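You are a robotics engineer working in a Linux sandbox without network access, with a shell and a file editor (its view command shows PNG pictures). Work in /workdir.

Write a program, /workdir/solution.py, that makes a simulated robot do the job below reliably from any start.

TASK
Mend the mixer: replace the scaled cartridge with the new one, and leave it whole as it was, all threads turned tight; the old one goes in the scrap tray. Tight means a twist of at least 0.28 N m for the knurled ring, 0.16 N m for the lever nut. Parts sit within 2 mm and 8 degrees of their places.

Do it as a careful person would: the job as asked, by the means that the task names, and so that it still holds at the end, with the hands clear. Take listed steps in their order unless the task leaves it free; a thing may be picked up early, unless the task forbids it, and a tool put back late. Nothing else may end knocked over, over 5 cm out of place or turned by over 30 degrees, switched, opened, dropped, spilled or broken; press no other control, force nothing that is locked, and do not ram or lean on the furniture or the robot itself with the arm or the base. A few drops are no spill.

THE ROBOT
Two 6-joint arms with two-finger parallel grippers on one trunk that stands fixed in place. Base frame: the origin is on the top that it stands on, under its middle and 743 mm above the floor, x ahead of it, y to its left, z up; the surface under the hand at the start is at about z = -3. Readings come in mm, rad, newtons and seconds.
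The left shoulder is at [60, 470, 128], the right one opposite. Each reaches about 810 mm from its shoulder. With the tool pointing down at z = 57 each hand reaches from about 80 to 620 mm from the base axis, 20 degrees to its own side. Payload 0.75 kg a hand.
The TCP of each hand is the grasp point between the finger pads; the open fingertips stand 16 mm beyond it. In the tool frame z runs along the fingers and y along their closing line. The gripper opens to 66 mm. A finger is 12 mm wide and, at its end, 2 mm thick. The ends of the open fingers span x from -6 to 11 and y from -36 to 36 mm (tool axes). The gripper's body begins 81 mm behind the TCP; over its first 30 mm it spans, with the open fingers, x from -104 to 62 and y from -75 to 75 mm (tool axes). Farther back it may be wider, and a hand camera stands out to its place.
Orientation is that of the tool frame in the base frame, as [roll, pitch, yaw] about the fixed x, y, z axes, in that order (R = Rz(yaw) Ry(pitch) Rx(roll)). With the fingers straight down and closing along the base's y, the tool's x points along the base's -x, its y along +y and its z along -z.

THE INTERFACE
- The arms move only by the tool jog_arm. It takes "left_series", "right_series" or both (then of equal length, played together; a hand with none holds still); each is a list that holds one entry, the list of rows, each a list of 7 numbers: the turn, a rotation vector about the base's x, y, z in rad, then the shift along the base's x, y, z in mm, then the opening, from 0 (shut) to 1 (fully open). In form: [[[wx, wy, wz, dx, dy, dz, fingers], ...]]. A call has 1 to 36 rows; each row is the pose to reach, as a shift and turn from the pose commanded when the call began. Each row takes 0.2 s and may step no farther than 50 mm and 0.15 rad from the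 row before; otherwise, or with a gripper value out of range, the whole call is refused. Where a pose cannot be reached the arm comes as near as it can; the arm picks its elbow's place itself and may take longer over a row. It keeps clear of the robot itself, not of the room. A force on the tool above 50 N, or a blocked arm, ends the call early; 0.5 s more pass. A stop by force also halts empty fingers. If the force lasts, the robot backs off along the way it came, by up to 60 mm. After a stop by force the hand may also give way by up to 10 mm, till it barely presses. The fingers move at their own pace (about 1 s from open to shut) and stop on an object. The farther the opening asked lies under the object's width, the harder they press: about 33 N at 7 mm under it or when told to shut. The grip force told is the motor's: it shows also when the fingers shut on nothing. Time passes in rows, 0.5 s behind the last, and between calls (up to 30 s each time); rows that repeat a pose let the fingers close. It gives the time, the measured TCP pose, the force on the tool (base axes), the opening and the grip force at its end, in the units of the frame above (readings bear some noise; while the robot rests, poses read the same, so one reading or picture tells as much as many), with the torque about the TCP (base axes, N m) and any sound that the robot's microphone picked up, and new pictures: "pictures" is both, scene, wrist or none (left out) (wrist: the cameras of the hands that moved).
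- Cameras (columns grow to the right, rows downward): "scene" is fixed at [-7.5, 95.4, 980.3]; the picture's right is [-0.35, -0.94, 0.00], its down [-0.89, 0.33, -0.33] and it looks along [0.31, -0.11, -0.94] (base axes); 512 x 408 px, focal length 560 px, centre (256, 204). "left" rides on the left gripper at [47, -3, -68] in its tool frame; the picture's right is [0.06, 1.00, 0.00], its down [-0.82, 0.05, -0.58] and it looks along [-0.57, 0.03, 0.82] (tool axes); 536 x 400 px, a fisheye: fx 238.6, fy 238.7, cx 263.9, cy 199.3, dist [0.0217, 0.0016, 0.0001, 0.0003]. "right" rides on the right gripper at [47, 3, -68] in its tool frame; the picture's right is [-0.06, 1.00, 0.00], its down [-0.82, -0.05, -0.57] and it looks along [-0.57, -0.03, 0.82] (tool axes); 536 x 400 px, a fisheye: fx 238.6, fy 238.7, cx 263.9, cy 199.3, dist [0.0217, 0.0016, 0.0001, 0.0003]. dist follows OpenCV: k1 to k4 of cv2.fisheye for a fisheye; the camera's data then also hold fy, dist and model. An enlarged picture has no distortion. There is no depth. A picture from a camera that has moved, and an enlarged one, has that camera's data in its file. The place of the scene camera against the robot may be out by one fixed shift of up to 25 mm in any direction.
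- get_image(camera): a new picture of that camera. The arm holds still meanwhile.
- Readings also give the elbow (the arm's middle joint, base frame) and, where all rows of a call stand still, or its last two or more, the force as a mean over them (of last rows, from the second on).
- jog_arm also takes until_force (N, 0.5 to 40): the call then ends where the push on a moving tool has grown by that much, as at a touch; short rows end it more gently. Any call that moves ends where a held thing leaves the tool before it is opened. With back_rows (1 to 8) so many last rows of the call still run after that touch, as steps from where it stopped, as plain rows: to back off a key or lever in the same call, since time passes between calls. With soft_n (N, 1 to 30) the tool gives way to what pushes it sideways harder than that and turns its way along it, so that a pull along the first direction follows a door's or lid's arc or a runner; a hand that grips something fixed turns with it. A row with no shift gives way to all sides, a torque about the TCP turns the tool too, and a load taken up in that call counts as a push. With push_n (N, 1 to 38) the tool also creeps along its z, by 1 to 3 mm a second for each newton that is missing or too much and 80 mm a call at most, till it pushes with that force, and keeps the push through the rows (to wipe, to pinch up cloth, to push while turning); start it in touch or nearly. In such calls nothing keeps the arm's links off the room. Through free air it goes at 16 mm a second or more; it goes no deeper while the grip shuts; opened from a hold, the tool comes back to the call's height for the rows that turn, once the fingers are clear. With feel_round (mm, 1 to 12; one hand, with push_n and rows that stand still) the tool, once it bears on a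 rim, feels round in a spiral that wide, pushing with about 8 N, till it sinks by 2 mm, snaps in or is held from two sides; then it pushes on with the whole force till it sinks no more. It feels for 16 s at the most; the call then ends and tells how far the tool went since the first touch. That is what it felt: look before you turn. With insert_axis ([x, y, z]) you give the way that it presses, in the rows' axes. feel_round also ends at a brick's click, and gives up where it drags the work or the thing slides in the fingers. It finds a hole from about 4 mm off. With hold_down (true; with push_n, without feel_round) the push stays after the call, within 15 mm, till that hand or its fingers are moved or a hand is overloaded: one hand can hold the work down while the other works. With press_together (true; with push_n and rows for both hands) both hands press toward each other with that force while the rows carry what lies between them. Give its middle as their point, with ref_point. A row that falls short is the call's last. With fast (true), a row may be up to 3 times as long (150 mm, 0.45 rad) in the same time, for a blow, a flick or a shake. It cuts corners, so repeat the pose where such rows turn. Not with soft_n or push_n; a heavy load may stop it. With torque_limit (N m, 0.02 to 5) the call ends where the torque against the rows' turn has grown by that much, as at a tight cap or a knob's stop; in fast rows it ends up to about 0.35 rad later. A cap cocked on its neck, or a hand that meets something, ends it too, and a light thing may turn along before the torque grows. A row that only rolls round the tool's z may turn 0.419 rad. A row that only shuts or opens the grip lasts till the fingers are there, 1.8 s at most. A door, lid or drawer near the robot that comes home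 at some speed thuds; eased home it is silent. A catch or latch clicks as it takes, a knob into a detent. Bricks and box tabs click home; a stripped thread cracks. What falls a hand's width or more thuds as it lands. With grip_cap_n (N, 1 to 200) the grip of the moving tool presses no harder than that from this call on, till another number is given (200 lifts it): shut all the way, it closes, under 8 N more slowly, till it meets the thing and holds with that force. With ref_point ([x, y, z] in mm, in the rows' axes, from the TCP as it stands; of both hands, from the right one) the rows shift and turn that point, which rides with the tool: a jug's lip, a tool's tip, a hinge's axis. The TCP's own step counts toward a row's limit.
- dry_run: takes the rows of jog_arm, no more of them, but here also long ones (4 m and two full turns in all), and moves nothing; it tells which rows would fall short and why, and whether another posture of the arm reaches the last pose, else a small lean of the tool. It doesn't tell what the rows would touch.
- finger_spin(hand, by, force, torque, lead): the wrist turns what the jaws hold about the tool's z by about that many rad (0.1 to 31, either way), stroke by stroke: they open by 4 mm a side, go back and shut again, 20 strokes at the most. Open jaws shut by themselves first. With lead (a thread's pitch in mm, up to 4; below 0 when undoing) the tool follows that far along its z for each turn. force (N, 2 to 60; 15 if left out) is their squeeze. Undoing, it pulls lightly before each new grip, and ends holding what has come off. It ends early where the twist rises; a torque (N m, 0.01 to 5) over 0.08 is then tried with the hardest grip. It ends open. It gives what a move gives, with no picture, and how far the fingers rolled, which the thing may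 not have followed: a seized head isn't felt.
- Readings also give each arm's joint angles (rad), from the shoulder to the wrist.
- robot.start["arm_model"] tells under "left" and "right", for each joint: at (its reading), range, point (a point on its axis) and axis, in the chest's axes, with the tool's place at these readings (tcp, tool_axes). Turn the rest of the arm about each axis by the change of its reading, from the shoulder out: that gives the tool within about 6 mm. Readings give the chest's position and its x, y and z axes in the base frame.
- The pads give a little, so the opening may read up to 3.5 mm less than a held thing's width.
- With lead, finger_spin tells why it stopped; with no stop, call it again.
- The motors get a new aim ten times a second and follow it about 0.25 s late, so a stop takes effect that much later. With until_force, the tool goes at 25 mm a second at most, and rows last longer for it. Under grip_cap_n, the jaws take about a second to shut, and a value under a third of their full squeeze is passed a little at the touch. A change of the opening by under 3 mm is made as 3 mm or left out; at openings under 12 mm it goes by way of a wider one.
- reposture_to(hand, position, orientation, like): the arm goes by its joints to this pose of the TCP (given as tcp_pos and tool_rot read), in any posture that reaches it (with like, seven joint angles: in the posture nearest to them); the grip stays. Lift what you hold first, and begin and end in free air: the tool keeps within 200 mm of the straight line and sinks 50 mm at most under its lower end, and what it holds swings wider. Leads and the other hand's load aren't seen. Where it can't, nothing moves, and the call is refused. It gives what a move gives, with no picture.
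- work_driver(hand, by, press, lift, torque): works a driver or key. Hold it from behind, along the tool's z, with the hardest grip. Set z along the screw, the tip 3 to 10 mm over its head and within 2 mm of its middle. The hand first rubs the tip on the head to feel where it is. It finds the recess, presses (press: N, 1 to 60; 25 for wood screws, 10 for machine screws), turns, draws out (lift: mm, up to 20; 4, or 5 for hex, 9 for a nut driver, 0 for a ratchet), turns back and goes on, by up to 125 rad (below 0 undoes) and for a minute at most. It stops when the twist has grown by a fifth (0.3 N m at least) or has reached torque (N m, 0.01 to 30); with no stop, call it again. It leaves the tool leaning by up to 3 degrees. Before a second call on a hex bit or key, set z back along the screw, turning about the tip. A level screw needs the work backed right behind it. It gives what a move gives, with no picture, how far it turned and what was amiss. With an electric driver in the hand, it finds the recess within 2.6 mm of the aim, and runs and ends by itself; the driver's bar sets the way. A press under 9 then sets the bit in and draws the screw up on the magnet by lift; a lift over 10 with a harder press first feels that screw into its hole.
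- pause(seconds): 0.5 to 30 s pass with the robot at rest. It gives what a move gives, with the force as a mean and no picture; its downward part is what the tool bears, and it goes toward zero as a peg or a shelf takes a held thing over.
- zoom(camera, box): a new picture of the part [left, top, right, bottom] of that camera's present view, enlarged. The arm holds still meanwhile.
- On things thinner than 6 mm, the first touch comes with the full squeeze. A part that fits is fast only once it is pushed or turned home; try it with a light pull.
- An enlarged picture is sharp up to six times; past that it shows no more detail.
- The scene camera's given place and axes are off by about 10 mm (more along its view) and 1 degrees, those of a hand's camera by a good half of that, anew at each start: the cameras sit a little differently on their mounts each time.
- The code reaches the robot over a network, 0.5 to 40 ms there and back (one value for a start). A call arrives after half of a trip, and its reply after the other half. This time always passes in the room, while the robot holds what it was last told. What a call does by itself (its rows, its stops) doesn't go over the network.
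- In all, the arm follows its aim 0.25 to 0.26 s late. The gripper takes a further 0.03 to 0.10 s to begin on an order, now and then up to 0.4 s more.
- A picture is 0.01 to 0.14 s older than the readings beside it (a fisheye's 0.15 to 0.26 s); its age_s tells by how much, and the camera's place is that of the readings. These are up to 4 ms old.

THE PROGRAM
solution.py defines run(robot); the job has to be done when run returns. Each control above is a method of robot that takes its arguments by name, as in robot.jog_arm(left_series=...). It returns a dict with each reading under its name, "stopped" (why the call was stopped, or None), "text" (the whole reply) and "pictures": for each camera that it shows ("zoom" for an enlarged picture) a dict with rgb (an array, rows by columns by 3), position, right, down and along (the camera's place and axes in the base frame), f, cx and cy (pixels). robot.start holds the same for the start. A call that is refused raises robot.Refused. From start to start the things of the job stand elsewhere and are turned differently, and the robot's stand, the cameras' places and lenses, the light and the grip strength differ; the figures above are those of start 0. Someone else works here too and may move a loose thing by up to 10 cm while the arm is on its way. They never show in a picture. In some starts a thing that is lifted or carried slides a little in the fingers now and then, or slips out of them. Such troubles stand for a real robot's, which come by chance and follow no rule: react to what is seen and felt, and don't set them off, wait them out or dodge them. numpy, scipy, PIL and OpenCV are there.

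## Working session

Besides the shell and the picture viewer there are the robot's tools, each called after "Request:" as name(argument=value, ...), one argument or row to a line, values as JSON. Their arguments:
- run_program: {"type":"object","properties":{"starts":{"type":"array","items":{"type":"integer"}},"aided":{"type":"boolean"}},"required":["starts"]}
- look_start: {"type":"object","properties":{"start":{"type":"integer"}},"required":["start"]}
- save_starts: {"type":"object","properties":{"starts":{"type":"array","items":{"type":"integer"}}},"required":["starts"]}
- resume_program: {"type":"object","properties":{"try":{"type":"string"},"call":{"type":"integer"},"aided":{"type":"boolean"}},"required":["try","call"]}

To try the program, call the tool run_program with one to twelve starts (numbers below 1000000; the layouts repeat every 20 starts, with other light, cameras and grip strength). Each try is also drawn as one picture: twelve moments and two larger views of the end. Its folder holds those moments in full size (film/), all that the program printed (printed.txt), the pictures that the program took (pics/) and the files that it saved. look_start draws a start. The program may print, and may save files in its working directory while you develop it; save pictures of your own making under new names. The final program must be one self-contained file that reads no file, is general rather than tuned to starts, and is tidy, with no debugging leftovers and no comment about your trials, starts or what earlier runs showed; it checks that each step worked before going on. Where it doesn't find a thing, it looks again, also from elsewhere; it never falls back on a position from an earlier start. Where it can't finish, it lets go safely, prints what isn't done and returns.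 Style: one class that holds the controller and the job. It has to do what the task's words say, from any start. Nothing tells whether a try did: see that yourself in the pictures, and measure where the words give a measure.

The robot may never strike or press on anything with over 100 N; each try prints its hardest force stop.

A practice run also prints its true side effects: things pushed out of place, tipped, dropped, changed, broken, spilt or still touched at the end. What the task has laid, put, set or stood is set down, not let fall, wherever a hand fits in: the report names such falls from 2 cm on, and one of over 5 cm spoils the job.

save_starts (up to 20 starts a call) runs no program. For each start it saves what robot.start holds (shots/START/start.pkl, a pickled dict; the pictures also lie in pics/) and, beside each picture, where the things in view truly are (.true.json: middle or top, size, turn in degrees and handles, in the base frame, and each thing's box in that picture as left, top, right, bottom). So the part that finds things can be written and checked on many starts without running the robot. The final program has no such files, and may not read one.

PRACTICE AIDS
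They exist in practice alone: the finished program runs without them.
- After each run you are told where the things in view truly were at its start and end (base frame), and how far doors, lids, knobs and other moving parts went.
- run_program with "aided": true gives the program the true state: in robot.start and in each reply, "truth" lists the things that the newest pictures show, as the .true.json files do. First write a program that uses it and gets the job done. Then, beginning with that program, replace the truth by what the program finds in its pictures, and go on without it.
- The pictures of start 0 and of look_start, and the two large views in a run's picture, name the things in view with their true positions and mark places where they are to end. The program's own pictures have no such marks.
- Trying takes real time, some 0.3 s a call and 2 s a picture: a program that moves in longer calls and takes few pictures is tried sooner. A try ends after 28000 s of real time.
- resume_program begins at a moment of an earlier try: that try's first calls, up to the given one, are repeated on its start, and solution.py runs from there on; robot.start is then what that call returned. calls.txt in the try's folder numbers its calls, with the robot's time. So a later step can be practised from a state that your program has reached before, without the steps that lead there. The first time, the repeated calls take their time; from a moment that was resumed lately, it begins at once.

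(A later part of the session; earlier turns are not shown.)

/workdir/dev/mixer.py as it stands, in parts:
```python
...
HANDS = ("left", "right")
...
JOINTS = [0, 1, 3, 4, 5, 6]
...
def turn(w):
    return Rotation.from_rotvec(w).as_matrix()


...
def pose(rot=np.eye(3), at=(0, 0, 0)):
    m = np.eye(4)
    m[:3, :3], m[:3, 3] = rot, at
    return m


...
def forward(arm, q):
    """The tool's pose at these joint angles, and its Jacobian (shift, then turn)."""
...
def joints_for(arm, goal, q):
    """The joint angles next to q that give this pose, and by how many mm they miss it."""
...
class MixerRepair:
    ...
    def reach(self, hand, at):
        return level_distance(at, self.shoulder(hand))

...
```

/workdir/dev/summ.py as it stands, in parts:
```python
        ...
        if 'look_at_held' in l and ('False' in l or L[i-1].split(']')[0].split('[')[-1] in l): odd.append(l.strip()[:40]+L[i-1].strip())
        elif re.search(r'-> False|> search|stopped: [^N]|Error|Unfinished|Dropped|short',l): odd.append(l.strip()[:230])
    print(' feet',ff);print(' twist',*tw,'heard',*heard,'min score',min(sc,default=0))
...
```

View /workdir/m.png

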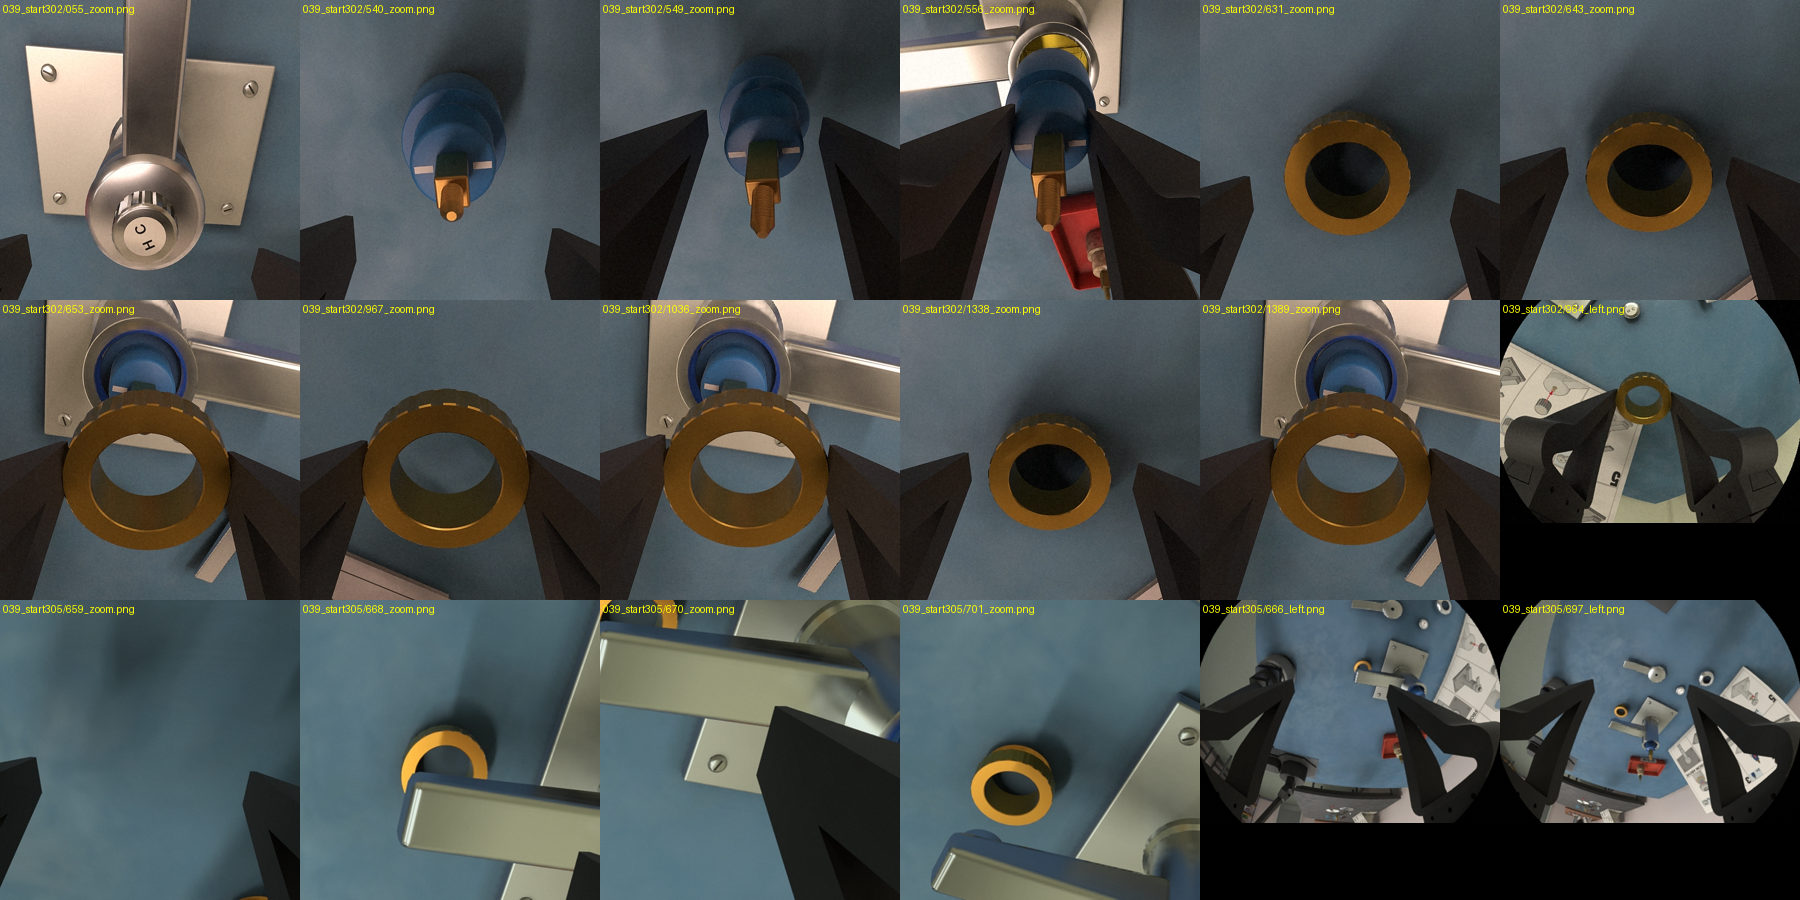

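Request:
run_program(
  starts=[302,305,308,313,403,406,407,409,411,412,414,417],
  aided=true,
)

```text
start 302: the program ran to its end; ended at 1376 s after 1038 calls; force stops 1, the hardest at 55 N; side effects: none; picture: runs/040_start302/film.png
truly, at the start (base frame, mm): new cartridge middle [88.0, 28.0, 39.0], turned -6.0 degrees; mixer lever middle [270.0, 88.0, 135.0], turned -105.0 degrees; dome cover middle [302.0, 79.0, 114.0], turned -105.0 degrees; lever nut middle [302.0, 79.0, 151.0], turned -166.0 degrees; scrap tray top [277.0, -187.0, 0.0], turned -95.0 degrees; scrap tray middle [277.0, -187.0, 11.0], turned -95.0 degrees; leaflet middle [555.0, 94.0, 128.0], turned -94.0 degrees
truly, at the end (base frame, mm): new cartridge middle [302.0, 80.0, 109.0], turned -106.0 degrees; mixer lever middle [271.0, 89.0, 137.0], turned -106.0 degrees; knurled ring middle [302.0, 79.0, 106.0], turned 28.0 degrees; dome cover middle [302.0, 79.0, 114.0], turned -117.0 degrees; lever nut middle [302.0, 79.0, 150.0], turned -84.0 degrees; scaled cartridge middle [269.0, -187.0, 43.0], turned 151.0 degrees; scrap tray top [277.0, -187.0, 0.0], turned -95.0 degrees; scrap tray middle [277.0, -187.0, 11.0], turned -95.0 degrees
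done in 1494

start 305: the program ran to its end; ended at 1385 s after 1045 calls; force stops 0; side effects: none; picture: runs/040_start305/film.png
truly, at the start (base frame, mm): new cartridge middle [273.0, -53.0, 42.0], turned -56.0 degrees; mixer lever middle [288.0, 76.0, 139.0], turned -85.0 degrees; dome cover middle [321.0, 79.0, 117.0], turned -85.0 degrees; lever nut middle [321.0, 79.0, 153.0], turned 29.0 degrees; scrap tray top [459.0, -159.0, 3.0], turned -158.0 degrees; leaflet middle [547.0, 210.0, 131.0], turned -84.0 degrees; scrap tray middle [459.0, -159.0, 14.0], turned -158.0 degrees
truly, at the end (base frame, mm): new cartridge middle [320.0, 78.0, 112.0], turned -86.0 degrees; mixer lever middle [288.0, 77.0, 139.0], turned -87.0 degrees; knurled ring middle [321.0, 79.0, 108.0], turned 115.0 degrees; dome cover middle [321.0, 79.0, 117.0], turned -174.0 degrees; lever nut middle [321.0, 79.0, 153.0], turned 35.0 degrees; scaled cartridge middle [443.0, -175.0, 46.0], turned -105.0 degrees; scrap tray top [460.0, -158.0, 3.0], turned -158.0 degrees; leaflet middle [547.0, 210.0, 131.0], turned -84.0 degrees
done in 1525

start 308: the program ran to its end; ended at 1287 s after 980 calls; force stops 0; side effects: none; picture: runs/040_start308/film.png
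truly, at the start (base frame, mm): new cartridge middle [125.0, 25.0, 41.0], turned -89.0 degrees; mixer lever middle [191.0, 70.0, 138.0], turned -95.0 degrees; dome cover middle [223.0, 67.0, 116.0], turned -95.0 degrees; lever nut middle [223.0, 67.0, 152.0], turned 22.0 degrees; scrap tray top [274.0, -217.0, 2.0], turned -106.0 degrees; scrap tray middle [274.0, -217.0, 13.0], turned -106.0 degrees; leaflet middle [520.0, 152.0, 130.0], turned -108.0 degrees
truly, at the end (base frame, mm): mixer lever middle [191.0, 69.0, 139.0], turned -94.0 degrees; dome cover middle [223.0, 67.0, 116.0], turned -23.0 degrees; lever nut middle [223.0, 67.0, 152.0], turned 148.0 degrees; scaled cartridge middle [276.0, -221.0, 45.0], turned -163.0 degrees; scrap tray top [274.0, -217.0, 2.0], turned -106.0 degrees; scrap tray middle [274.0, -217.0, 13.0], turned -106.0 degrees; leaflet middle [520.0, 152.0, 130.0], turned -108.0 degrees
done in 1387

start 313: the program ran to its end; ended at 1201 s after 898 calls; force stops 1, the hardest at 65 N; side effects: none; picture: runs/040_start313/film.png
truly, at the start (base frame, mm): new cartridge middle [325.0, 151.0, 42.0], turned -111.0 degrees; mixer lever middle [192.0, 145.0, 139.0], turned -92.0 degrees; dome cover middle [224.0, 144.0, 117.0], turned -92.0 degrees; lever nut middle [224.0, 144.0, 152.0], turned -92.0 degrees; scrap tray top [348.0, -108.0, 2.0], turned -65.0 degrees; leaflet middle [548.0, 231.0, 131.0], turned -96.0 degrees
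truly, at the end (base frame, mm): new cartridge middle [224.0, 144.0, 114.0], turned 166.0 degrees; mixer lever middle [299.0, 323.0, 9.0], turned 139.0 degrees; knurled ring middle [224.0, 144.0, 113.0], turned -70.0 degrees; dome cover middle [12.0, 189.0, 9.0], turned 85.0 degrees; lever nut middle [338.0, 239.0, 6.0], turned -5.0 degrees; scaled cartridge middle [345.0, -110.0, 46.0], turned -89.0 degrees; scrap tray top [348.0, -108.0, 2.0], turned -65.0 degrees; scrap tray middle [348.0, -108.0, 13.0], turned -65.0 degrees; leaflet middle [548.0, 231.0, 131.0], turned -96.0 degrees
FAILED fit the ring Unfinished('the ring could not be gripped on the mixer')

start 403: the program ran to its end; ended at 1232 s after 934 calls; force stops 0; side effects: none; picture: runs/040_start403/film.png
truly, at the start (base frame, mm): new cartridge middle [120.0, 39.0, 40.0], turned -60.0 degrees; mixer lever middle [266.0, 109.0, 138.0], turned -103.0 degrees; dome cover middle [298.0, 101.0, 116.0], turned -103.0 degrees; lever nut middle [298.0, 101.0, 151.0], turned -103.0 degrees; scrap tray top [278.0, -203.0, 1.0], turned -127.0 degrees; scrap tray middle [278.0, -203.0, 12.0], turned -127.0 degrees; leaflet middle [541.0, -65.0, 130.0], turned -110.0 degrees
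truly, at the end (base frame, mm): new cartridge middle [298.0, 101.0, 110.0], turned -104.0 degrees; mixer lever middle [267.0, 110.0, 138.0], turned -105.0 degrees; dome cover middle [298.0, 101.0, 116.0], turned -114.0 degrees; lever nut middle [298.0, 101.0, 151.0], turned -124.0 degrees; scaled cartridge middle [275.0, -214.0, 44.0], turned 133.0 degrees; scrap tray top [277.0, -203.0, 1.0], turned -127.0 degrees; scrap tray middle [277.0, -203.0, 12.0], turned -127.0 degrees
done in 1351

start 406: the program ran to its end; ended at 1356 s after 1017 calls; force stops 0; side effects: none; picture: runs/040_start406/film.png
truly, at the start (base frame, mm): new cartridge middle [172.0, -131.0, 41.0], turned -110.0 degrees; mixer lever middle [202.0, 122.0, 139.0], turned -83.0 degrees; dome cover middle [235.0, 126.0, 117.0], turned -83.0 degrees; lever nut middle [235.0, 126.0, 152.0], turned -83.0 degrees; scrap tray top [335.0, -112.0, 2.0], turned -92.0 degrees; scrap tray middle [335.0, -112.0, 13.0], turned -92.0 degrees; leaflet middle [552.0, 114.0, 131.0], turned -81.0 degrees
truly, at the end (base frame, mm): mixer lever middle [202.0, 122.0, 139.0], turned -83.0 degrees; knurled ring middle [235.0, 126.0, 108.0], turned -38.0 degrees; dome cover middle [235.0, 126.0, 117.0], turned -6.0 degrees; lever nut middle [235.0, 126.0, 152.0], turned 115.0 degrees; scaled cartridge middle [330.0, -119.0, 45.0], turned -87.0 degrees; scrap tray top [335.0, -112.0, 2.0], turned -92.0 degrees
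done in 1487

start 407: the program ran to its end; ended at 1366 s after 1036 calls; force stops 0; side effects: none; picture: runs/040_start407/film.png
truly, at the start (base frame, mm): new cartridge middle [166.0, -102.0, 42.0], turned -107.0 degrees; mixer lever middle [229.0, 109.0, 140.0], turned -91.0 degrees; dome cover middle [262.0, 109.0, 118.0], turned -91.0 degrees; lever nut middle [262.0, 109.0, 153.0], turned -91.0 degrees; scrap tray top [317.0, -156.0, 3.0], turned -92.0 degrees; scrap tray middle [317.0, -156.0, 14.0], turned -92.0 degrees; leaflet middle [528.0, 208.0, 132.0], turned -89.0 degrees
truly, at the end (base frame, mm): new cartridge middle [262.0, 109.0, 112.0], turned 88.0 degrees; mixer lever middle [230.0, 110.0, 140.0], turned -91.0 degrees; knurled ring middle [262.0, 109.0, 109.0], turned -27.0 degrees; dome cover middle [262.0, 109.0, 118.0], turned -92.0 degrees; lever nut middle [262.0, 109.0, 153.0], turned 123.0 degrees; scaled cartridge middle [311.0, -157.0, 46.0], turned -77.0 degrees; scrap tray top [317.0, -156.0, 3.0], turned -92.0 degrees; leaflet middle [528.0, 208.0, 132.0], turned -89.0 degrees; scrap tray middle [317.0, -156.0, 14.0], turned -92.0 degrees
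done in 1505

start 409: the program ran to its end; ended at 1380 s after 1064 calls; force stops 0; side effects: none; picture: runs/040_start409/film.png
truly, at the start (base frame, mm): new cartridge middle [230.0, -69.0, 37.0], turned -25.0 degrees; mixer lever middle [253.0, 146.0, 134.0], turned -93.0 degrees; dome cover middle [285.0, 144.0, 113.0], turned -93.0 degrees; lever nut middle [285.0, 144.0, 149.0], turned 51.0 degrees; scrap tray top [343.0, -46.0, -2.0], turned -94.0 degrees; scrap tray middle [343.0, -46.0, 9.0], turned -94.0 degrees; leaflet middle [606.0, 133.0, 127.0], turned -80.0 degrees
truly, at the end (base frame, mm): new cartridge middle [286.0, 143.0, 107.0], turned -93.0 degrees; mixer lever middle [253.0, 146.0, 135.0], turned -94.0 degrees; dome cover middle [285.0, 144.0, 113.0], turned -171.0 degrees; lever nut middle [285.0, 144.0, 148.0], turned 113.0 degrees; scaled cartridge middle [322.0, -76.0, 41.0], turned -177.0 degrees; scrap tray top [343.0, -46.0, -2.0], turned -94.0 degrees
done in 1516

start 411: the program ran to its end; ended at 1259 s after 984 calls; force stops 0; side effects: none; picture: runs/040_start411/film.png
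truly, at the start (base frame, mm): new cartridge middle [173.0, 14.0, 34.0], turned -91.0 degrees; mixer lever middle [264.0, 118.0, 130.0], turned -98.0 degrees; dome cover middle [297.0, 114.0, 110.0], turned -98.0 degrees; lever nut middle [297.0, 114.0, 146.0], turned -40.0 degrees; scrap tray top [405.0, -164.0, -5.0], turned -90.0 degrees; scrap tray middle [405.0, -164.0, 6.0], turned -90.0 degrees; leaflet middle [637.0, -44.0, 124.0], turned -105.0 degrees
truly, at the end (base frame, mm): mixer lever middle [264.0, 118.0, 132.0], turned -97.0 degrees; knurled ring middle [297.0, 114.0, 101.0], turned -35.0 degrees; dome cover middle [297.0, 114.0, 110.0], turned -96.0 degrees; lever nut middle [297.0, 114.0, 145.0], turned 77.0 degrees; scaled cartridge middle [399.0, -169.0, 38.0], turned -74.0 degrees; scrap tray top [405.0, -164.0, -5.0], turned -90.0 degrees
done in 1404

start 412: the program ran to its end; ended at 1309 s after 1010 calls; force stops 0; side effects: none; picture: runs/040_start412/film.png
truly, at the start (base frame, mm): new cartridge middle [207.0, -22.0, 35.0], turned -133.0 degrees; mixer lever middle [274.0, 109.0, 130.0], turned -88.0 degrees; dome cover middle [307.0, 110.0, 110.0], turned -88.0 degrees; lever nut middle [307.0, 110.0, 147.0], turned -64.0 degrees; scrap tray top [339.0, -132.0, -5.0], turned -102.0 degrees; scrap tray middle [339.0, -132.0, 6.0], turned -102.0 degrees; leaflet middle [627.0, 28.0, 124.0], turned -95.0 degrees
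truly, at the end (base frame, mm): mixer lever middle [273.0, 108.0, 132.0], turned -88.0 degrees; knurled ring middle [307.0, 110.0, 101.0], turned 26.0 degrees; dome cover middle [307.0, 110.0, 110.0], turned -94.0 degrees; lever nut middle [307.0, 110.0, 146.0], turned -13.0 degrees; scaled cartridge middle [327.0, -120.0, 39.0], turned -85.0 degrees; scrap tray top [339.0, -132.0, -5.0], turned -102.0 degrees
done in 1386

start 414: the program ran to its end; ended at 1211 s after 925 calls; force stops 0; side effects: none; picture: runs/040_start414/film.png
truly, at the start (base frame, mm): new cartridge middle [142.0, 8.0, 42.0], turned -67.0 degrees; mixer lever middle [213.0, 160.0, 137.0], turned -78.0 degrees; dome cover middle [245.0, 166.0, 118.0], turned -78.0 degrees; lever nut middle [245.0, 166.0, 154.0], turned -7.0 degrees; scrap tray top [272.0, -109.0, 3.0], turned -49.0 degrees; leaflet middle [579.0, 181.0, 132.0], turned -90.0 degrees
truly, at the end (base frame, mm): new cartridge middle [245.0, 166.0, 112.0], turned -78.0 degrees; mixer lever middle [213.0, 159.0, 140.0], turned -78.0 degrees; dome cover middle [245.0, 166.0, 118.0], turned -3.0 degrees; lever nut middle [245.0, 166.0, 153.0], turned 55.0 degrees; scaled cartridge middle [268.0, -110.0, 46.0], turned -92.0 degrees; scrap tray top [272.0, -109.0, 3.0], turned -49.0 degrees
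done in 1342

start 417: the program ran to its end; ended at 1252 s after 976 calls; force stops 0; side effects: none; picture: runs/040_start417/film.png
truly, at the start (base frame, mm): new cartridge middle [147.0, -30.0, 37.0], turned -149.0 degrees; mixer lever middle [283.0, 133.0, 134.0], turned -85.0 degrees; dome cover middle [315.0, 136.0, 112.0], turned -85.0 degrees; lever nut middle [315.0, 136.0, 147.0], turned -85.0 degrees; scrap tray top [432.0, -87.0, -3.0], turned -86.0 degrees; scrap tray middle [432.0, -87.0, 8.0], turned -86.0 degrees; leaflet middle [549.0, 270.0, 126.0], turned -81.0 degrees
truly, at the end (base frame, mm): mixer lever middle [283.0, 133.0, 134.0], turned -84.0 degrees; knurled ring middle [315.0, 136.0, 103.0], turned 162.0 degrees; dome cover middle [315.0, 136.0, 112.0], turned -172.0 degrees; lever nut middle [315.0, 136.0, 147.0], turned -102.0 degrees; scaled cartridge middle [409.0, -120.0, 41.0], turned 67.0 degrees; scrap tray top [432.0, -87.0, -3.0], turned -86.0 degrees; leaflet middle [549.0, 270.0, 126.0], turned -81.0 degrees
done in 1368
```

```bash
cd /workdir && sed -i 's/|Dropped|short/|Dropped|short|settle took/' dev/summ.py && python3 dev/summ.py 040 | cut -c1-260 | grep -v twist; grep -A45 "fit the new" runs/040_start313/log.txt | grep -v "cand\|settle" | cut -c1-190
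```

```text
== 040_start302
 feet {'nut': [145.6, 144.5], 'lever': [127.6, 127.6], 'dome': [106.4, 106.6], 'ring': [98.9, 98.9], 'cart': [68.1, 60.1]}
   ! [214] look_at_held left -> False  held [seen [ 2.3 -0.1 16.6] pitch -6.2 dyaw -0.8 score 0.79
   ! [460] look_at_held left -> False  held [seen [-13.4   0.1  55.9] pitch 16.7 dyaw -0.0 score 0.91
   ! [467] look_at_held left -> False  held [seen [-13.5   0.1  56. ] pitch 16.7 dyaw -0.1 score 0.91
   ! [530] jog_arm {} stopped: stopped in row 7 (left hand): the force on the tool passed its limit at 55 N (the readings are from after the stop); the commanded pose is now the measured one | stops so far: 1, the hardest at 55 N / sto
   ! [558] settle took 7 True tip [ 47.7 198.7   8.3] tilt [-0.1 -0.1] yaw -45.9 gap 54.9 grip 0.1 F [-0.1, -0.2, -0.6] Tz -0.01 sag [-1.3  3.3  2.6  4.3  3.4 -2.1] play [-0.8  2.6 -2.8  1.9 -1.   0.4]
   ! [923] settle took 7 True tip [  0.1  -0.5 152.8] tilt [0.  0.4] yaw 96.9 gap 37.8 grip 0.0 F [0.5, -1.0, -0.7] Tz -0.01 sag [  1.4  -6.8  14.9  -0.6 -13.7   2.3] play [ 0.8  0.9 -1.6  2.  -0.2 -1. ]
== 040_start305
 feet {'nut': [145.4, 145.2], 'lever': [128.4, 128.2], 'dome': [107.2, 107.4], 'ring': [100.2, 99.4], 'cart': [68.6, 69.2]}
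   ! [210] look_at_held left -> False  held [seen [-0.1 -0.3 20.2] pitch -5.2 dyaw 0.3 score 0.87
   ! [428] settle took 14 False tip [-202.   -56.7   40.3] tilt [0.3 0. ] yaw 21.4 gap 39.9 grip 0.0 F [-0.7, -0.3, -1.6] Tz -0.02 sag [-0.6  5.1 -4.9  0.5 -1.2  5.9] play [-0.6  2.3 -1.6 -0.9  0.9 -0.2]
   ! [603] settle took 14 False tip [ -0.2   1.  137.6] tilt [0.2 0.1] yaw 79.5 gap 39.9 grip 32.9 F [-3.7, 4.9, -2.5] Tz -0.02 sag [ 0.7  5.5  0.2  1.9 -5.5  5.1] play [-1.1  0.3 -3.2 -0.1 -0.5 -1.8]
   ! [827] settle took 12 True tip [  0.   -0.3 168.2] tilt [-0.1 -0.4] yaw 179.9 gap 47.2 grip 32.5 F [-0.3, -0.2, -2.6] Tz -0.01 sag [-1.   2.6 -1.5  1.6 -4.1  5.4] play [-0.1  2.   1.  -0.   1.9 -1.2]
== 040_start308
 feet {'nut': [145.5, 145.0], 'lever': [128.0, 128.2], 'dome': [107.1, 106.8], 'ring': [99.3, 99.3], 'cart': [68.7, 68.4]}
   ! [205] look_at_held left -> False  held [seen [ 0.5 -0.1 20.3] pitch -5.6 dyaw -0.5 score 0.86
   ! [460] settle took 8 True tip [-93.8 -50.2  39.2] tilt [-0.3  0. ] yaw -91.9 gap 39.6 grip 0.0 F [0.4, -1.9, -1.2] Tz 0.01 sag [-1.2  6.1 -3.  -1.2 -4.7  5.6] play [-1.7  3.2 -1.3  0.7  1.3 -1.1]
   ! [552] settle took 10 True tip [  0.1   1.1 137.5] tilt [0.7 0.5] yaw 76.8 gap 39.6 grip 32.5 F [-1.1, 0.8, -2.6] Tz 0.0 sag [-2.1  7.2 -2.9  1.7 -6.3  3.1] play [-0.7  1.3  2.   0.8  2.  -0.5]
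   ! [795] look_for left nut [276.3 204.   -1.1] 15 -> None[]
   ! > search left nut
   ! [802] pick left nut -> False
== 040_start313
 feet {'nut': [144.8], 'lever': [127.9], 'dome': [106.9], 'ring': [99.9, 118.0, 117.0], 'cart': [68.6, 62.0]}
   ! [216] look_at_held left -> False  held [seen [-0.1 -0.4 18.1] pitch -5.6 dyaw 0.5 score 0.71
   ! [503] jog_arm {} stopped: stopped in row 5 (left hand): the force on the tool passed its limit at 65 N (the readings are from after the stop); the commanded pose is now the measured one | stops so far: 1, the hardest at 65 N / sto
   ! [519] settle took 14 False tip [  1.5   0.7 132.1] tilt [ 0.1 -0.4] yaw 0.0 gap 24.8 grip 26.8 F [0.9, 0.0, -0.5] Tz 0.0 sag [ -3.9   7.4   5.3  15.    1.  -15. ] play [-1.4  2.   3.3  4.   3.4 -1.9]
   ! [544] settle took 8 True tip [-120.8  100.7    8. ] tilt [-0.3  0.1] yaw -75.7 gap 54.9 grip 0.1 F [0.2, -5.2, -0.5] Tz -0.05 sag [ 7.4 14.8  2.1 -7.5 -2.  13.6] play [0.3 4.  1.7 2.8 1.6 1.7]
   ! [565] settle took 11 True tip [ -0.3   0.2 185.2] tilt [ 0.8 -0.5] yaw 79.5 gap 39.5 grip 33.0 F [3.6, -7.0, 1.8] Tz -0.04 sag [ -6.5 -11.1  15.   15.  -15.  -10.6] play [4.  4.  4.  3.5 4.  2.7]
   ! [580] settle took 14 False tip [ -0.9  -0.5 140.5] tilt [ 0.4 -0.4] yaw 79.5 gap 39.5 grip 33.2 F [1.0, -3.1, 0.9] Tz 0.04 sag [ -8.6 -11.9  15.   15.  -15.  -13.7] play [1.7 3.2 4.  3.9 4.  0.3]
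   ! [630] settle took 14 False tip [  0.2   0.7 126.3] tilt [ 0.  -0.2] yaw 79.3 gap 54.6 grip 0.0 F [0.9, -1.0, -0.3] Tz 0.03 sag [-11.1 -11.9  15.   15.  -15.  -14.9] play [ 1.   3.2  4.   4.   4.  -0.4]
   ! [645] settle took 14 False tip [  0.7   0.4 117.8] tilt [ 0.3 -0. ] yaw 79.6 gap 54.6 grip 0.1 F [1.8, -4.0, 1.8] Tz 0.05 sag [-11.  -11.8  15.   15.  -15.  -15. ] play [1.  3.3 4.  4.  4.  0.7]
   ! [658] jog_arm {} stopped: stopped in row 1 (left hand): the held thing left the tool; the commanded pose is now the measured one | stops so far: 1, the hardest at 65 N / stopped in row 1 (left hand): the held thing left the tool; 
   ! [670] screw_on ring 104.42 -> False
   ! [693] settle took 14 False tip [ -0.2   0.5 137.5] tilt [0.1 0. ] yaw 0.2 gap 31.1 grip 0.0 F [1.8, -4.2, 0.9] Tz 0.01 sag [ -3.8 -12.7  15.    7.9 -15.   -4.9] play [ 0.7  2.4  4.   3.6  4.  -0.5]
   ! [715] settle took 7 True tip [ -0.1   0.4 114.7] tilt [-0.4  0. ] yaw 158.7 gap 54.9 grip 0.0 F [3.0, -6.0, 1.0] Tz 0.01 sag [ 6.1  1.  10.2 -9.3 -3.7  8.6] play [1.6 4.  0.2 4.  2.8 2.9]
   ! [718] jog_arm {} stopped: stopped in row 10 (left hand): the held thing left the tool; the commanded pose is now the measured one | stops so far: 1, the hardest at 65 N / stopped in row 10 (left hand): the held thing left the tool
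   ! [737] settle took 14 False tip [ -0.6  -0.6 132.9] tilt [0.7 0.1] yaw 158.3 gap 54.2 grip 0.0 F [2.6, -6.5, 1.4] Tz 0.03 sag [ -5.5  -3.8  15.   11.  -15.   -5.1] play [1.8 4.  4.  3.2 4.  3.1]
== 040_start403
 feet {'nut': [144.9, 145.1], 'lever': [128.3, 128.3], 'dome': [107.0, 107.0], 'ring': [100.5, 99.2], 'cart': [68.6, 68.8]}
   ! [223] look_at_held left -> False  held [seen [ 1.   0.1 19.1] pitch -5.4 dyaw -0.7 score 0.82
   ! [726] look_at_held left -> True  held [ seen [ 1.7  0.1 20.5] pitch -4.9 dyaw 1.6 score 0.81
   ! [781] look_at_held left -> True  held [ seen [ 0.9 -0.1 22.9] pitch -2.2 dyaw -0.0 score 0.86
== 040_start406
 feet {'nut': [144.1, 143.9], 'lever': [127.1, 127.1], 'dome': [105.8, 105.8], 'ring': [98.7, 98.6], 'cart': [67.7, 67.9]}
   ! [226] look_at_held left -> True  held [-seen [-0.4  0.1 19.6] pitch -4.3 dyaw -0.4 score 0.82
   ! [584] settle took 10 True tip [-123.9   82.2    9.3] tilt [ 0.  -0.1] yaw -88.8 gap 55.4 grip 0.1 F [-0.1, -0.4, 0.3] Tz 0.03 sag [ 0.3  8.4 -0.8 -3.4 -9.4  6.9] play [-0.8  1.1 -0.9  1.3  2.2 -0.7]
   ! [750] settle took 8 True tip [ -0.2  -0.2 130.1] tilt [-0.3  0.2] yaw -50.2 gap 46.5 grip 31.6 F [2.9, -5.5, -0.5] Tz 0.04 sag [ 0.8  4.2  2.  -1.9 -4.9  8. ] play [-1.6  0.5 -1.5  1.3  2.4 -2. ]
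== 040_start407
 feet {'nut': [144.6, 144.9], 'lever': [128.0, 128.2], 'dome': [107.0, 106.7], 'ring': [99.5, 99.0], 'cart': [68.4, 68.7]}
   ! [226] look_at_held left -> False  held [seen [ 1.1  0.1 18.7] pitch -5.8 dyaw -0.7 score 0.76
   ! [522] settle took 12 True tip [  0.6  -0.1 154.1] tilt [-0.1  0.2] yaw -139.1 gap 24.5 grip 32.3 F [0.2, 0.5, -1.5] Tz 0.0 sag [ 0.5  3.6  0.8 -0.3 -6.8  4. ] play [-1.6  1.2 -3.1 -0.3  1.4 -0.4]
   ! [880] settle took 9 True tip [ -0.1  -0.1 167.9] tilt [-0.2  0.2] yaw 81.1 gap 23.0 grip 33.2 F [1.2, -2.4, 0.6] Tz -0.03 sag [-1.7  1.6  4.8  3.3 -9.4  3.1] play [-0.7  1.7 -0.7  0.9  0.1 -2.4]
== 040_start409
 feet {'nut': [144.5, 144.3], 'lever': [127.4, 127.5], 'dome': [106.2, 106.0], 'ring': [99.8, 98.5], 'cart': [68.0, 67.7]}
   ! [209] look_at_held left -> False  held [seen [ 1.1  0.2 18.6] pitch -5.9 dyaw -0.5 score 0.82
   ! [249] settle took 9 True tip [  0.2  -0.6 110.9] tilt [-0.3 -0.3] yaw 0.1 gap 62.3 grip 0.0 F [2.1, -2.3, -1.7] Tz 0.04 sag [ 1.   0.8  0.8  2.8 -0.5  4.9] play [-0.  -0.2 -1.5  0.2  1.9 -0.8]
   ! [787] settle took 7 True tip [ -0.7  -0.2 167. ] tilt [-0.1  0.4] yaw -179.9 gap 47.3 grip 32.6 F [0.5, 0.0, -1.8] Tz 0.03 sag [-0.1 -1.5  7.4 -1.1 -9.9  6.1] play [-0.8  1.8 -1.5 -0.3  1.4 -1.1]
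   ! [854] settle took 8 True tip [ -0.3  -0.5 166.4] tilt [0.2 0.3] yaw 88.0 gap 22.7 grip 33.3 F [-1.1, 2.8, -2.6] Tz 0.05 sag [ -0.8   2.2   6.7   2.2 -10.5   5.6] play [-0.5  0.5 -1.9  0.5  1.8  0.1]
== 040_start411
 feet {'nut': [145.8, 144.6], 'lever': [127.7, 127.7], 'dome': [106.6, 106.3], 'ring': [100.0, 98.9], 'cart': [68.3, 68.0]}
   ! [211] look_at_held left -> False  held [seen [ 0.6  0.1 18.8] pitch -5.6 dyaw -0.5 score 0.82
   ! [407] look_at_held right -> True  held [seen [ 1.5 -0.2 59.2] pitch -2.0 dyaw -0.1 score 0.70
== 040_start412
 feet {'nut': [145.6, 144.5], 'lever': [127.7, 127.6], 'dome': [106.3, 106.2], 'ring': [99.9, 98.8], 'cart': [68.1, 67.9]}
   ! [207] look_at_held left -> False  held [seen [ 0.7  0.1 19.8] pitch -5.5 dyaw 0.1 score 0.80
   ! [308] look_at_held left -> True  held [ seen [ 1.6  0.1 29.6] pitch -4.0 dyaw 0.0 score 0.92
   ! [400] settle took 14 False tip [-177.  -101.7  102.7] tilt [ 2.  -0.8] yaw 23.7 gap 39.5 grip 0.1 F [-0.6, -6.6, -1.5] Tz 0.0 sag [  0.7  15.  -15.    0.   15.    4. ] play [ 1.   4.   4.   1.8  4.  -0.8]
   ! [415] settle took 14 False tip [-178.5 -101.3   39.9] tilt [ 2.1 -0.3] yaw 23.7 gap 39.5 grip 0.1 F [-0.6, -4.2, 0.4] Tz -0.01 sag [ -0.3  15.  -15.   -1.8  15.    2.6] play [ 1.   4.   4.   0.1  4.  -2.6]
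   ! [431] settle took 14 False tip [-177.7 -101.4   39.7] tilt [ 2.1 -0.5] yaw 23.7 gap 39.5 grip 0.0 F [-1.1, -6.8, -0.7] Tz 0.03 sag [ -0.8  15.  -15.   -0.4  15.    2.6] play [ 0.3  4.   4.  -0.8  4.  -3.2]
   ! [438] spot_is_as_known right tray [ 324.  -144.    -2.8] -> False
   ! [712] settle took 10 True tip [ -0.3  -0.5 130.2] tilt [ 0.3 -0.1] yaw -6.9 gap 46.9 grip 32.8 F [1.6, -3.6, 0.6] Tz -0.03 sag [-0.9  5.8 -1.3 -1.  -1.6 -0.3] play [-0.4  2.2 -0.6 -0.4  1.9 -1.2]
   ! [778] settle took 14 False tip [ -1.    0.  167.1] tilt [-0.1  0.3] yaw -179.7 gap 46.9 grip 32.9 F [2.2, -2.8, -0.4] Tz 0.0 sag [ 0.1  5.  -0.4 -0.2 -5.5  0.1] play [-0.8  1.3 -1.1 -0.3  1.6 -2. ]
== 040_start414
 feet {'nut': [145.8, 144.5], 'lever': [127.8, 127.9], 'dome': [106.4, 106.2], 'ring': [99.1, 98.9], 'cart': [68.2, 68.0]}
   ! [197] look_at_held left -> False  held [seen [ 0.7  0.  18.6] pitch -6.0 dyaw -0.5 score 0.82
   ! [431] settle took 8 True tip [-133.2 -133.9   38.5] tilt [-0.4 -0.1] yaw -92.7 gap 39.7 grip 0.2 F [-0.6, -0.9, -1.9] Tz -0.05 sag [-0.3  5.3 -3.7 -2.8  2.9  3.7] play [-1.7  0.7 -3.4  0.7  1.  -1.5]
   ! [724] settle took 7 True tip [  0.4  -0.3 167.8] tilt [0.2 0.4] yaw 179.9 gap 47.4 grip 32.3 F [0.7, 0.0, -1.4] Tz 0.02 sag [-1.9  2.2  0.   1.3 -8.1 -0.2] play [-0.3  2.3 -2.2  1.   2.1 -0.8]
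== 040_start417
 feet {'nut': [144.9, 145.0], 'lever': [128.1, 128.2], 'dome': [106.9, 106.7], 'ring': [99.9, 99.3], 'cart': [68.7, 68.3]}
   ! [222] look_at_held left -> False  held [seen [ 1.   0.  18.4] pitch -6.1 dyaw 0.1 score 0.83
   ! [423] settle took 8 True tip [-129.3 -127.4  103.5] tilt [ 0.  -0.2] yaw 54.4 gap 40.0 grip 0.1 F [1.9, 4.6, 0.9] Tz -0.03 sag [  2.    1.5   3.3  -4.1 -11.4   7.2] play [-1.7 -0.3 -1.1  0.2 -0.1 -1.3]
   ! [587] settle took 8 True tip [  0.6   0.  114.7] tilt [-0.  0.] yaw 81.9 gap 55.5 grip 0.0 F [-1.1, 1.6, -1.1] Tz 0.0 sag [-2.8 -1.   6.3  3.4 -7.9 -2.6] play [-0.   1.8 -1.1 -0.1  0.7 -1.5]
   ! [891] settle took 12 True tip [  0.    0.5 152.6] tilt [-0.2 -0.2] yaw 81.9 gap 37.5 grip 0.0 F [-0.8, 1.5, -2.3] Tz 0.02 sag [-3.8  0.3  5.1  2.1 -4.7 -3.9] play [-0.2  2.3 -2.3 -0.4  1.7 -0. ]
# 7 fit the new cartridge
> pick left new cartridge
 [448] best_grasp left new cartridge [324.  150.6  -2.3]@159 -> (-1.13, 0) 
 [453] look_for left new cartridge [324.  150.6  -2.3] 15 -> [324.4 150.7  -2.3]@162 
 [460] look_for left new cartridge [324.4 150.7  -2.3] 15 -> [325.  150.   -2.3]@160 
 [465] grip left new cartridge [325.  150.   -2.3]@160 -> True tip [101.8  10.1  38.1] tilt [0.1 0. ] yaw -62.3 gap 24.8 grip 32.7 F [2.5, -2.0, 1.0] Tz -0.01 held [ 0.5  0.  56.7] pitch 0.1
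[467] pick left new cartridge -> True 
> lower_onto new cartridge
   seen [ 1.8 -0.2 56. ] pitch -0.3 dyaw -0.5 score 0.78
 [471] look_at_held left -> True  held [ 0.5  0.  56.7] pitch 0.1
 [493] press left [223.8 143.4 121.5]@-47 6 -> 2.91 tip [  1.2  -0.8 108.1] tilt [-0.1 -0.2] yaw -44.2 gap 24.8 grip 33.0 F [-0.7, 1.7, 15.3] Tz -0.03
 [500] press left [223.8 143.4 121.5]@-47 30 -> -1.18 tip [  1.3  -0.5 104. ] tilt [0. 0.] yaw -44.1 gap 24.8 grip 32.4 F [-0.8, 0.4, 28.8] Tz 0.02
[500] lower_onto new cartridge -> 63.32 
[502] release left -> None tip [  1.1  -0.9 104.1] tilt [0. 0.] yaw -44.1 gap 28.7 grip 0.2 F [2.9, -6.0, 1.9] Tz 0.05
> push_home
  [503] jog_arm {} stopped: stopped in row 5 (left hand): the force on the tool passed its limit at 65 N (the readings are from after the stop); the commanded pose is now the measured one | 
  [525] press left [223.4 143.8 131.5]@-2 30 -> -0.49 tip [  1.9   0.5 114.7] tilt [-0.  -0.2] yaw 0.2 gap 24.8 grip 27.0 F [2.1, -0.9, 2.8] Tz -0.01
 [527] feel_foot new cartridge 30 -> 62.01 
[527] push_home -> 62.01 
== checkpoint 7 call 527 t 751.3
# 8 fit the ring
> pick left ring
 [527] best_grasp left ring [106.8 250.2  -2.3]@123 -> (-1.36, 0) 
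 [533] look_for left ring [106.8 250.2  -2.3] 15 -> [107.  249.2  -2.3]@-0 
 [546] look_for left ring [107.  249.2  -2.3] 15 -> [107.3 249.1  -2.3]@0 
 [547] grip left ring [107.3 249.1  -2.3]@0 -> True tip [-121.   100.8    7.9] tilt [-0.4  0.2] yaw -75.8 gap 39.5 grip 32.9 F [0.6, -5.3, -0.3] Tz -0.01 held [-0.5  0.  26.5] pitch -0.4
[549] pick left ring -> True 
> lower_onto ring
   seen [ 0.5  0.  25. ] pitch -1.1 dyaw -0.0 score 0.83
 [554] look_at_held left -> True  held [-0.5  0.  26.5] pitch -0.4
 [598] press left [223.1 143.2 121.4]@77 6 -> 9.82 tip [ -0.1   2.2 114.9] tilt [ 1.  -0.2] yaw 79.8 gap 39.5 grip 32.7 F [-1.0, 3.2, 10.4] Tz 0.02
[598] lower_onto ring -> 104.42 
> screw_on ring 104.42
   rolls *4 *0 *0 *-2 *0 *-2 *6 *-3 *5 *3 *4 *5 8
 [614] release left -> None tip [ -1.3   0.4 116.9] tilt [-0.3  3.1] yaw 158.7 gap 54.6 grip 0.1 F [-0.5, 1.2, -3.2] Tz 0.0
 [646] grip left ring [223.4 143.8 103.7]@-2 -> True tip [ -0.4   0.  117.7] tilt [0.2 0.2] yaw 79.5 gap 39.9 grip 33.2 F [0.2, -2.0, 2.6] Tz 0.04 held [ 0.   0.  30.3] pitch -0.2
```

```bash
cd /workdir && cat > dev/aimdata.py <<'E'
import sys,pickle,glob,json
sys.path.insert(0,'/workdir/dev')
from mixer import *
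np.set_printoptions(precision=1,suppress=True,linewidth=200)
def rd(r,h): return pose(Rotation.from_euler("xyz", r[h+"_tool_rot"]).as_matrix(), r[h+"_tcp_pos"])
def load(d):
    H=pickle.load(open(d+'/hist.pkl','rb'));st=pickle.load(open(d+'/cp_0.pkl','rb'));n0,st=st[0],st[1];out={}
    for h in HANDS:
        arm=st['arm'][h];calls=[(n,k[h+'_series'][0],r) for n,name,k,r in H if h+'_series' in k]
        aim=st['aim'][h]
        for n,rows,r in calls[::-1]:
            if n<=n0: aim=pose(turn(rows[-1][:3]).T@aim[:3,:3],aim[:3,3]-rows[-1][3:6])
        first=aim;D=[];qp=None;qa=None
        for n,rows,r in calls:
            q=joints_for(arm,rd(r,h),np.array(r[h+'_joint angles'])[JOINTS])[0]
            prev=rows[max(len(rows)-3,0)];qb=joints_for(arm,pose(turn(prev[:3])@aim[:3,:3],aim[:3,3]+prev[3:6]),q)[0]
            aim=pose(turn(rows[-1][:3])@aim[:3,:3],aim[:3,3]+rows[-1][3:6])
            if r['stopped']: aim=rd(r,h)
            qa=joints_for(arm,aim,q)[0]
            D.append(dict(n=n,q=q,qa=qa,dq=q-(q if qp is None else qp),last=qa-qb,rows=len(rows),stop=bool(r['stopped']),aim=aim,read=rd(r,h),F=r[h+'_ft_force']));qp=q
        out[h]=(arm,first,D)
    return out
if __name__=='__main__':
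    from multiprocessing import Pool
    ds=sorted(glob.glob('/workdir/runs/040_*'))
    pickle.dump(dict(zip(ds,Pool(8).map(load,ds))),open('/tmp/aim.pkl','wb'))
E
nproc; time OMP_NUM_THREADS=1 python3 dev/aimdata.py; python3 - <<'E'
import sys;sys.path.insert(0,'/workdir/dev')
from aimdata import *
A=pickle.load(open('/tmp/aim.pkl','rb'))
for d,o in A.items():
  for h in HANDS:
    arm,first,D=o[h];R=[];b=[];jj=[]
    for e in D:
        if e['stop']: break
        if e['rows']<5 or (abs(e['last'][:3]).max()<1e-3): continue
        m,J=forward(arm,e['q']);reach=abs(J[2])
        sag=np.array([0,5.6-.051*reach[1],-.03*reach[2],0,0,0]);play=np.array([3,.03*reach[1]-1,.028*reach[2],2,2,4])
        G=np.linalg.inv(J)@np.block([[np.eye(3)*1000,np.zeros((3,3))],[np.zeros((3,3)),m[:3,:3]]])
        for j in range(6):
            if abs(e['last'][j])>.004 and e['dq'][j]*np.sign(e['last'][j])>.01:
                s=np.sign(e['last'][j]);r=np.r_[G[j],np.eye(6)[j],np.eye(6)[j]*s];R.append(r);b.append((e['qa']-e['q'])[j]*1000-sag[j]-s*play[j]);jj.append(j)
    R=np.array(R);b=np.array(b);jj=np.array(jj)
    f=least_squares(lambda x:np.r_[R@x-b,x[:6]/10,x[6:]/2],np.zeros(18),loss='soft_l1',f_scale=2);x=f.x;res=R@x-b
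    print(d[-3:],h[0],len(b),'d',x[:3],'E',x[3:6],'sag',x[6:12],'play',x[12:],'mad',np.array([np.median(abs(res[jj==j])) if (jj==j).any() else 0 for j in range(6)]))
E
```

```text
2
302 l 274 d [ 0.7 -1.4 -3.3] E [-0.4  1.2 -3.9] sag [-1.1 -2.9 -0.6 -0.9  2.1  0.1] play [-1.2  0.7  0.6  1.6  0.7  0.8] mad [2.3 2.  2.3 2.  2.3 2. ]
302 r 68 d [ 0.9  3.1 -2.3] E [ 9.9 -4.5  0.9] sag [-5.3 -0.7  6.2 -0.   1.3  0. ] play [ 0.9  2.7  0.2 -0.   1.8 -2.2] mad [3.4 2.1 4.3 0.  2.7 1.8]
305 l 329 d [ 1.8 -0.4 -2.5] E [-1.8 -0.  -5.4] sag [ 2.1 -1.3  0.7 -0.3 -0.2  0.2] play [-0.7  0.6  0.1 -0.3  1.   0.8] mad [1.2 1.8 2.8 0.1 3.  1.9]
305 r 99 d [ 0.2  1.9 -2. ] E [ 0.6 -0.5  4.9] sag [ 0.5 -0.1  1.9  0.  -0.2  0.2] play [-0.2  1.1  0.3 -0.   2.4  1.3] mad [1.8 1.2 2.3 0.  2.6 0.8]
308 l 348 d [ 1.2 -1.3 -3.3] E [-1.3  1.6 -5.1] sag [ 0.4 -0.7  0.   3.6  0.9  0.2] play [-0.5  0.4  0.4  3.6  2.1  1.4] mad [2.1 1.9 3.2 0.7 3.  2.3]
308 r 68 d [ 1.2  1.4 -5.5] E [1.  7.3 9.1] sag [ 1.7 -7.9  2.5  1.  -2.7  0.3] play [-0.9  1.5 -0.3  1.   0.6  1. ] mad [1.3 2.8 2.8 0.2 1.3 2.1]
313 l 229 d [ 1.4 -1.3  1.1] E [ 4.   3.1 -1. ] sag [-0.1 -2.5  5.   2.3 -4.   0. ] play [-0.6  2.4 -0.9  0.8  1.5 -0.4] mad [1.4 1.8 2.  0.3 2.3 2.1]
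313 r 66 d [ 0.8 -0.6  1.8] E [0.1 0.7 3.1] sag [ 1.1  1.1 -1.  -0.5  0.1  0.1] play [-0.6  0.3  0.4  0.5  2.3  1.3] mad [1.4 1.  1.4 0.1 1.1 1.9]
403 l 343 d [ 0.7 -0.7 -0.6] E [-1.9  2.6 -1.7] sag [-0.3  0.5  1.9 -0.3 -2.8  0.1] play [ 0.1  1.5 -0.8  2.5  0.8 -0.3] mad [1.7 2.2 3.2 0.2 2.6 1.7]
403 r 74 d [ 0.6 -0.9  2.2] E [ 1.1 -3.4 -1.6] sag [ 0.5  3.5 -0.4 -0.7 -0.  -0.1] play [-1.5 -0.  -0.1  0.7  0.9 -1. ] mad [1.5 2.5 3.4 0.2 1.9 1.2]
406 l 334 d [-0.6 -1.  -1.4] E [-3.1 -1.4 -1.4] sag [-3.3  2.2 -1.4  0.1 -0.6  0.1] play [-0.3  0.4 -0.7  3.6  1.8 -1.2] mad [1.4 1.6 2.5 0.3 2.5 3.5]
406 r 104 d [ 0.5  2.5 -3.3] E [ 0.6 -6.9  5.1] sag [ 0.2  2.9 -0.7  0.   4.1  0.2] play [-0.6  0.9 -0.7 -0.   0.  -0.6] mad [1.5 2.6 2.9 0.  2.3 2.4]
407 l 331 d [ 0.9 -0.8 -2. ] E [-0.4  3.4 -5.8] sag [ 1.1 -1.9  1.5 -5.6 -0.5  0.2] play [-0.5  1.7 -0.6  1.8  0.8  1. ] mad [1.8 2.  2.7 0.4 3.  2.1]
407 r 97 d [-0.3  0.4 -1. ] E [5.3 0.6 2.8] sag [-2.2  5.3 -0.7  0.4 -2.8  0.1] play [-2.2  1.8  0.7 -0.4  1.5 -1.6] mad [2.  3.  4.3 0.1 2.  2.1]
409 l 367 d [-0.5  0.5 -0.5] E [-2.2  1.1 -3.5] sag [-0.1  2.3 -1.4  1.8 -0.6  0.1] play [-0.8  0.6 -1.4  1.8  1.2  0.7] mad [1.5 2.3 2.5 0.4 3.2 1.8]
409 r 97 d [-0.4  1.7 -4. ] E [2.5 2.5 5. ] sag [-1.   1.5  0.9 -0.1 -3.7  0.2] play [-1.4  0.7  0.6  0.1  2.6 -0.4] mad [2.1 1.9 1.7 0.  1.6 1.4]
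411 l 349 d [ 1.  -0.5 -0.3] E [-1.3  1.3 -2.6] sag [ 0.4 -1.1  4.1  1.8 -3.9  0.1] play [-1.2  2.3 -0.7  1.8  1.2 -0.1] mad [2.2 2.2 3.  0.4 2.5 2.1]
411 r 68 d [-1.4  0.6 -5.4] E [ 7.6 14.1  1.4] sag [-4.8 -1.5 -1.1  0.  -7.1  0.1] play [-1.   1.2  0.6  0.   1.3 -1.2] mad [1.2 1.8 4.1 0.  4.1 2.8]
412 l 345 d [ 0.6 -0.5 -1. ] E [-2.   1.1 -1.2] sag [ 0.  -0.2  1.2 -1.3 -1.4  0.1] play [-0.6  1.1 -0.5  4.8  1.4 -1.2] mad [1.8 2.3 3.2 0.4 2.9 2.9]
412 r 74 d [-1.5  1.7 -2.4] E [52.  30.1 -3.5] sag [ -5.3   2.9   5.3   2.7 -10.4  -0.1] play [-1.7  2.4  0.6 -2.7  2.5  0.2] mad [0.7 3.  2.2 2.7 3.8 1.6]
414 l 336 d [ 0.5 -1.1 -2. ] E [-2.5  2.3 -0. ] sag [-1.5 -2.1 -0.7  0.3  2.1  0. ] play [-0.6  1.2 -1.2  3.1  2.  -0.8] mad [1.2 1.7 1.9 0.3 2.4 3.2]
414 r 74 d [0.6 0.8 2. ] E [-2.7 -5.7  1.8] sag [ 0.4 -0.3  2.4 -2.7  2.4  0.1] play [0.5 1.3 0.9 2.7 1.2 1.4] mad [1.9 1.4 1.8 0.6 1.5 1.2]
417 l 343 d [ 0.9  0.1 -0.8] E [-1.3  3.9 -1.9] sag [ 0.8 -1.4  4.8  2.4 -3.3  0.1] play [-0.2  1.5 -1.1  2.4  1.3 -0.1] mad [2.  1.5 1.7 0.5 2.2 2.9]
417 r 75 d [ 1.9  1.3 -5.4] E [ 5.5 -1.7  6.2] sag [ 1.4  0.9 -5.5  0.4  6.   0.2] play [-0.3  0.1  2.5 -0.4  2.  -0.6] mad [2.1 2.  4.3 0.1 4.  0.8]
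real	0m8.326s
user	0m15.010s
sys	0m0.296s
```

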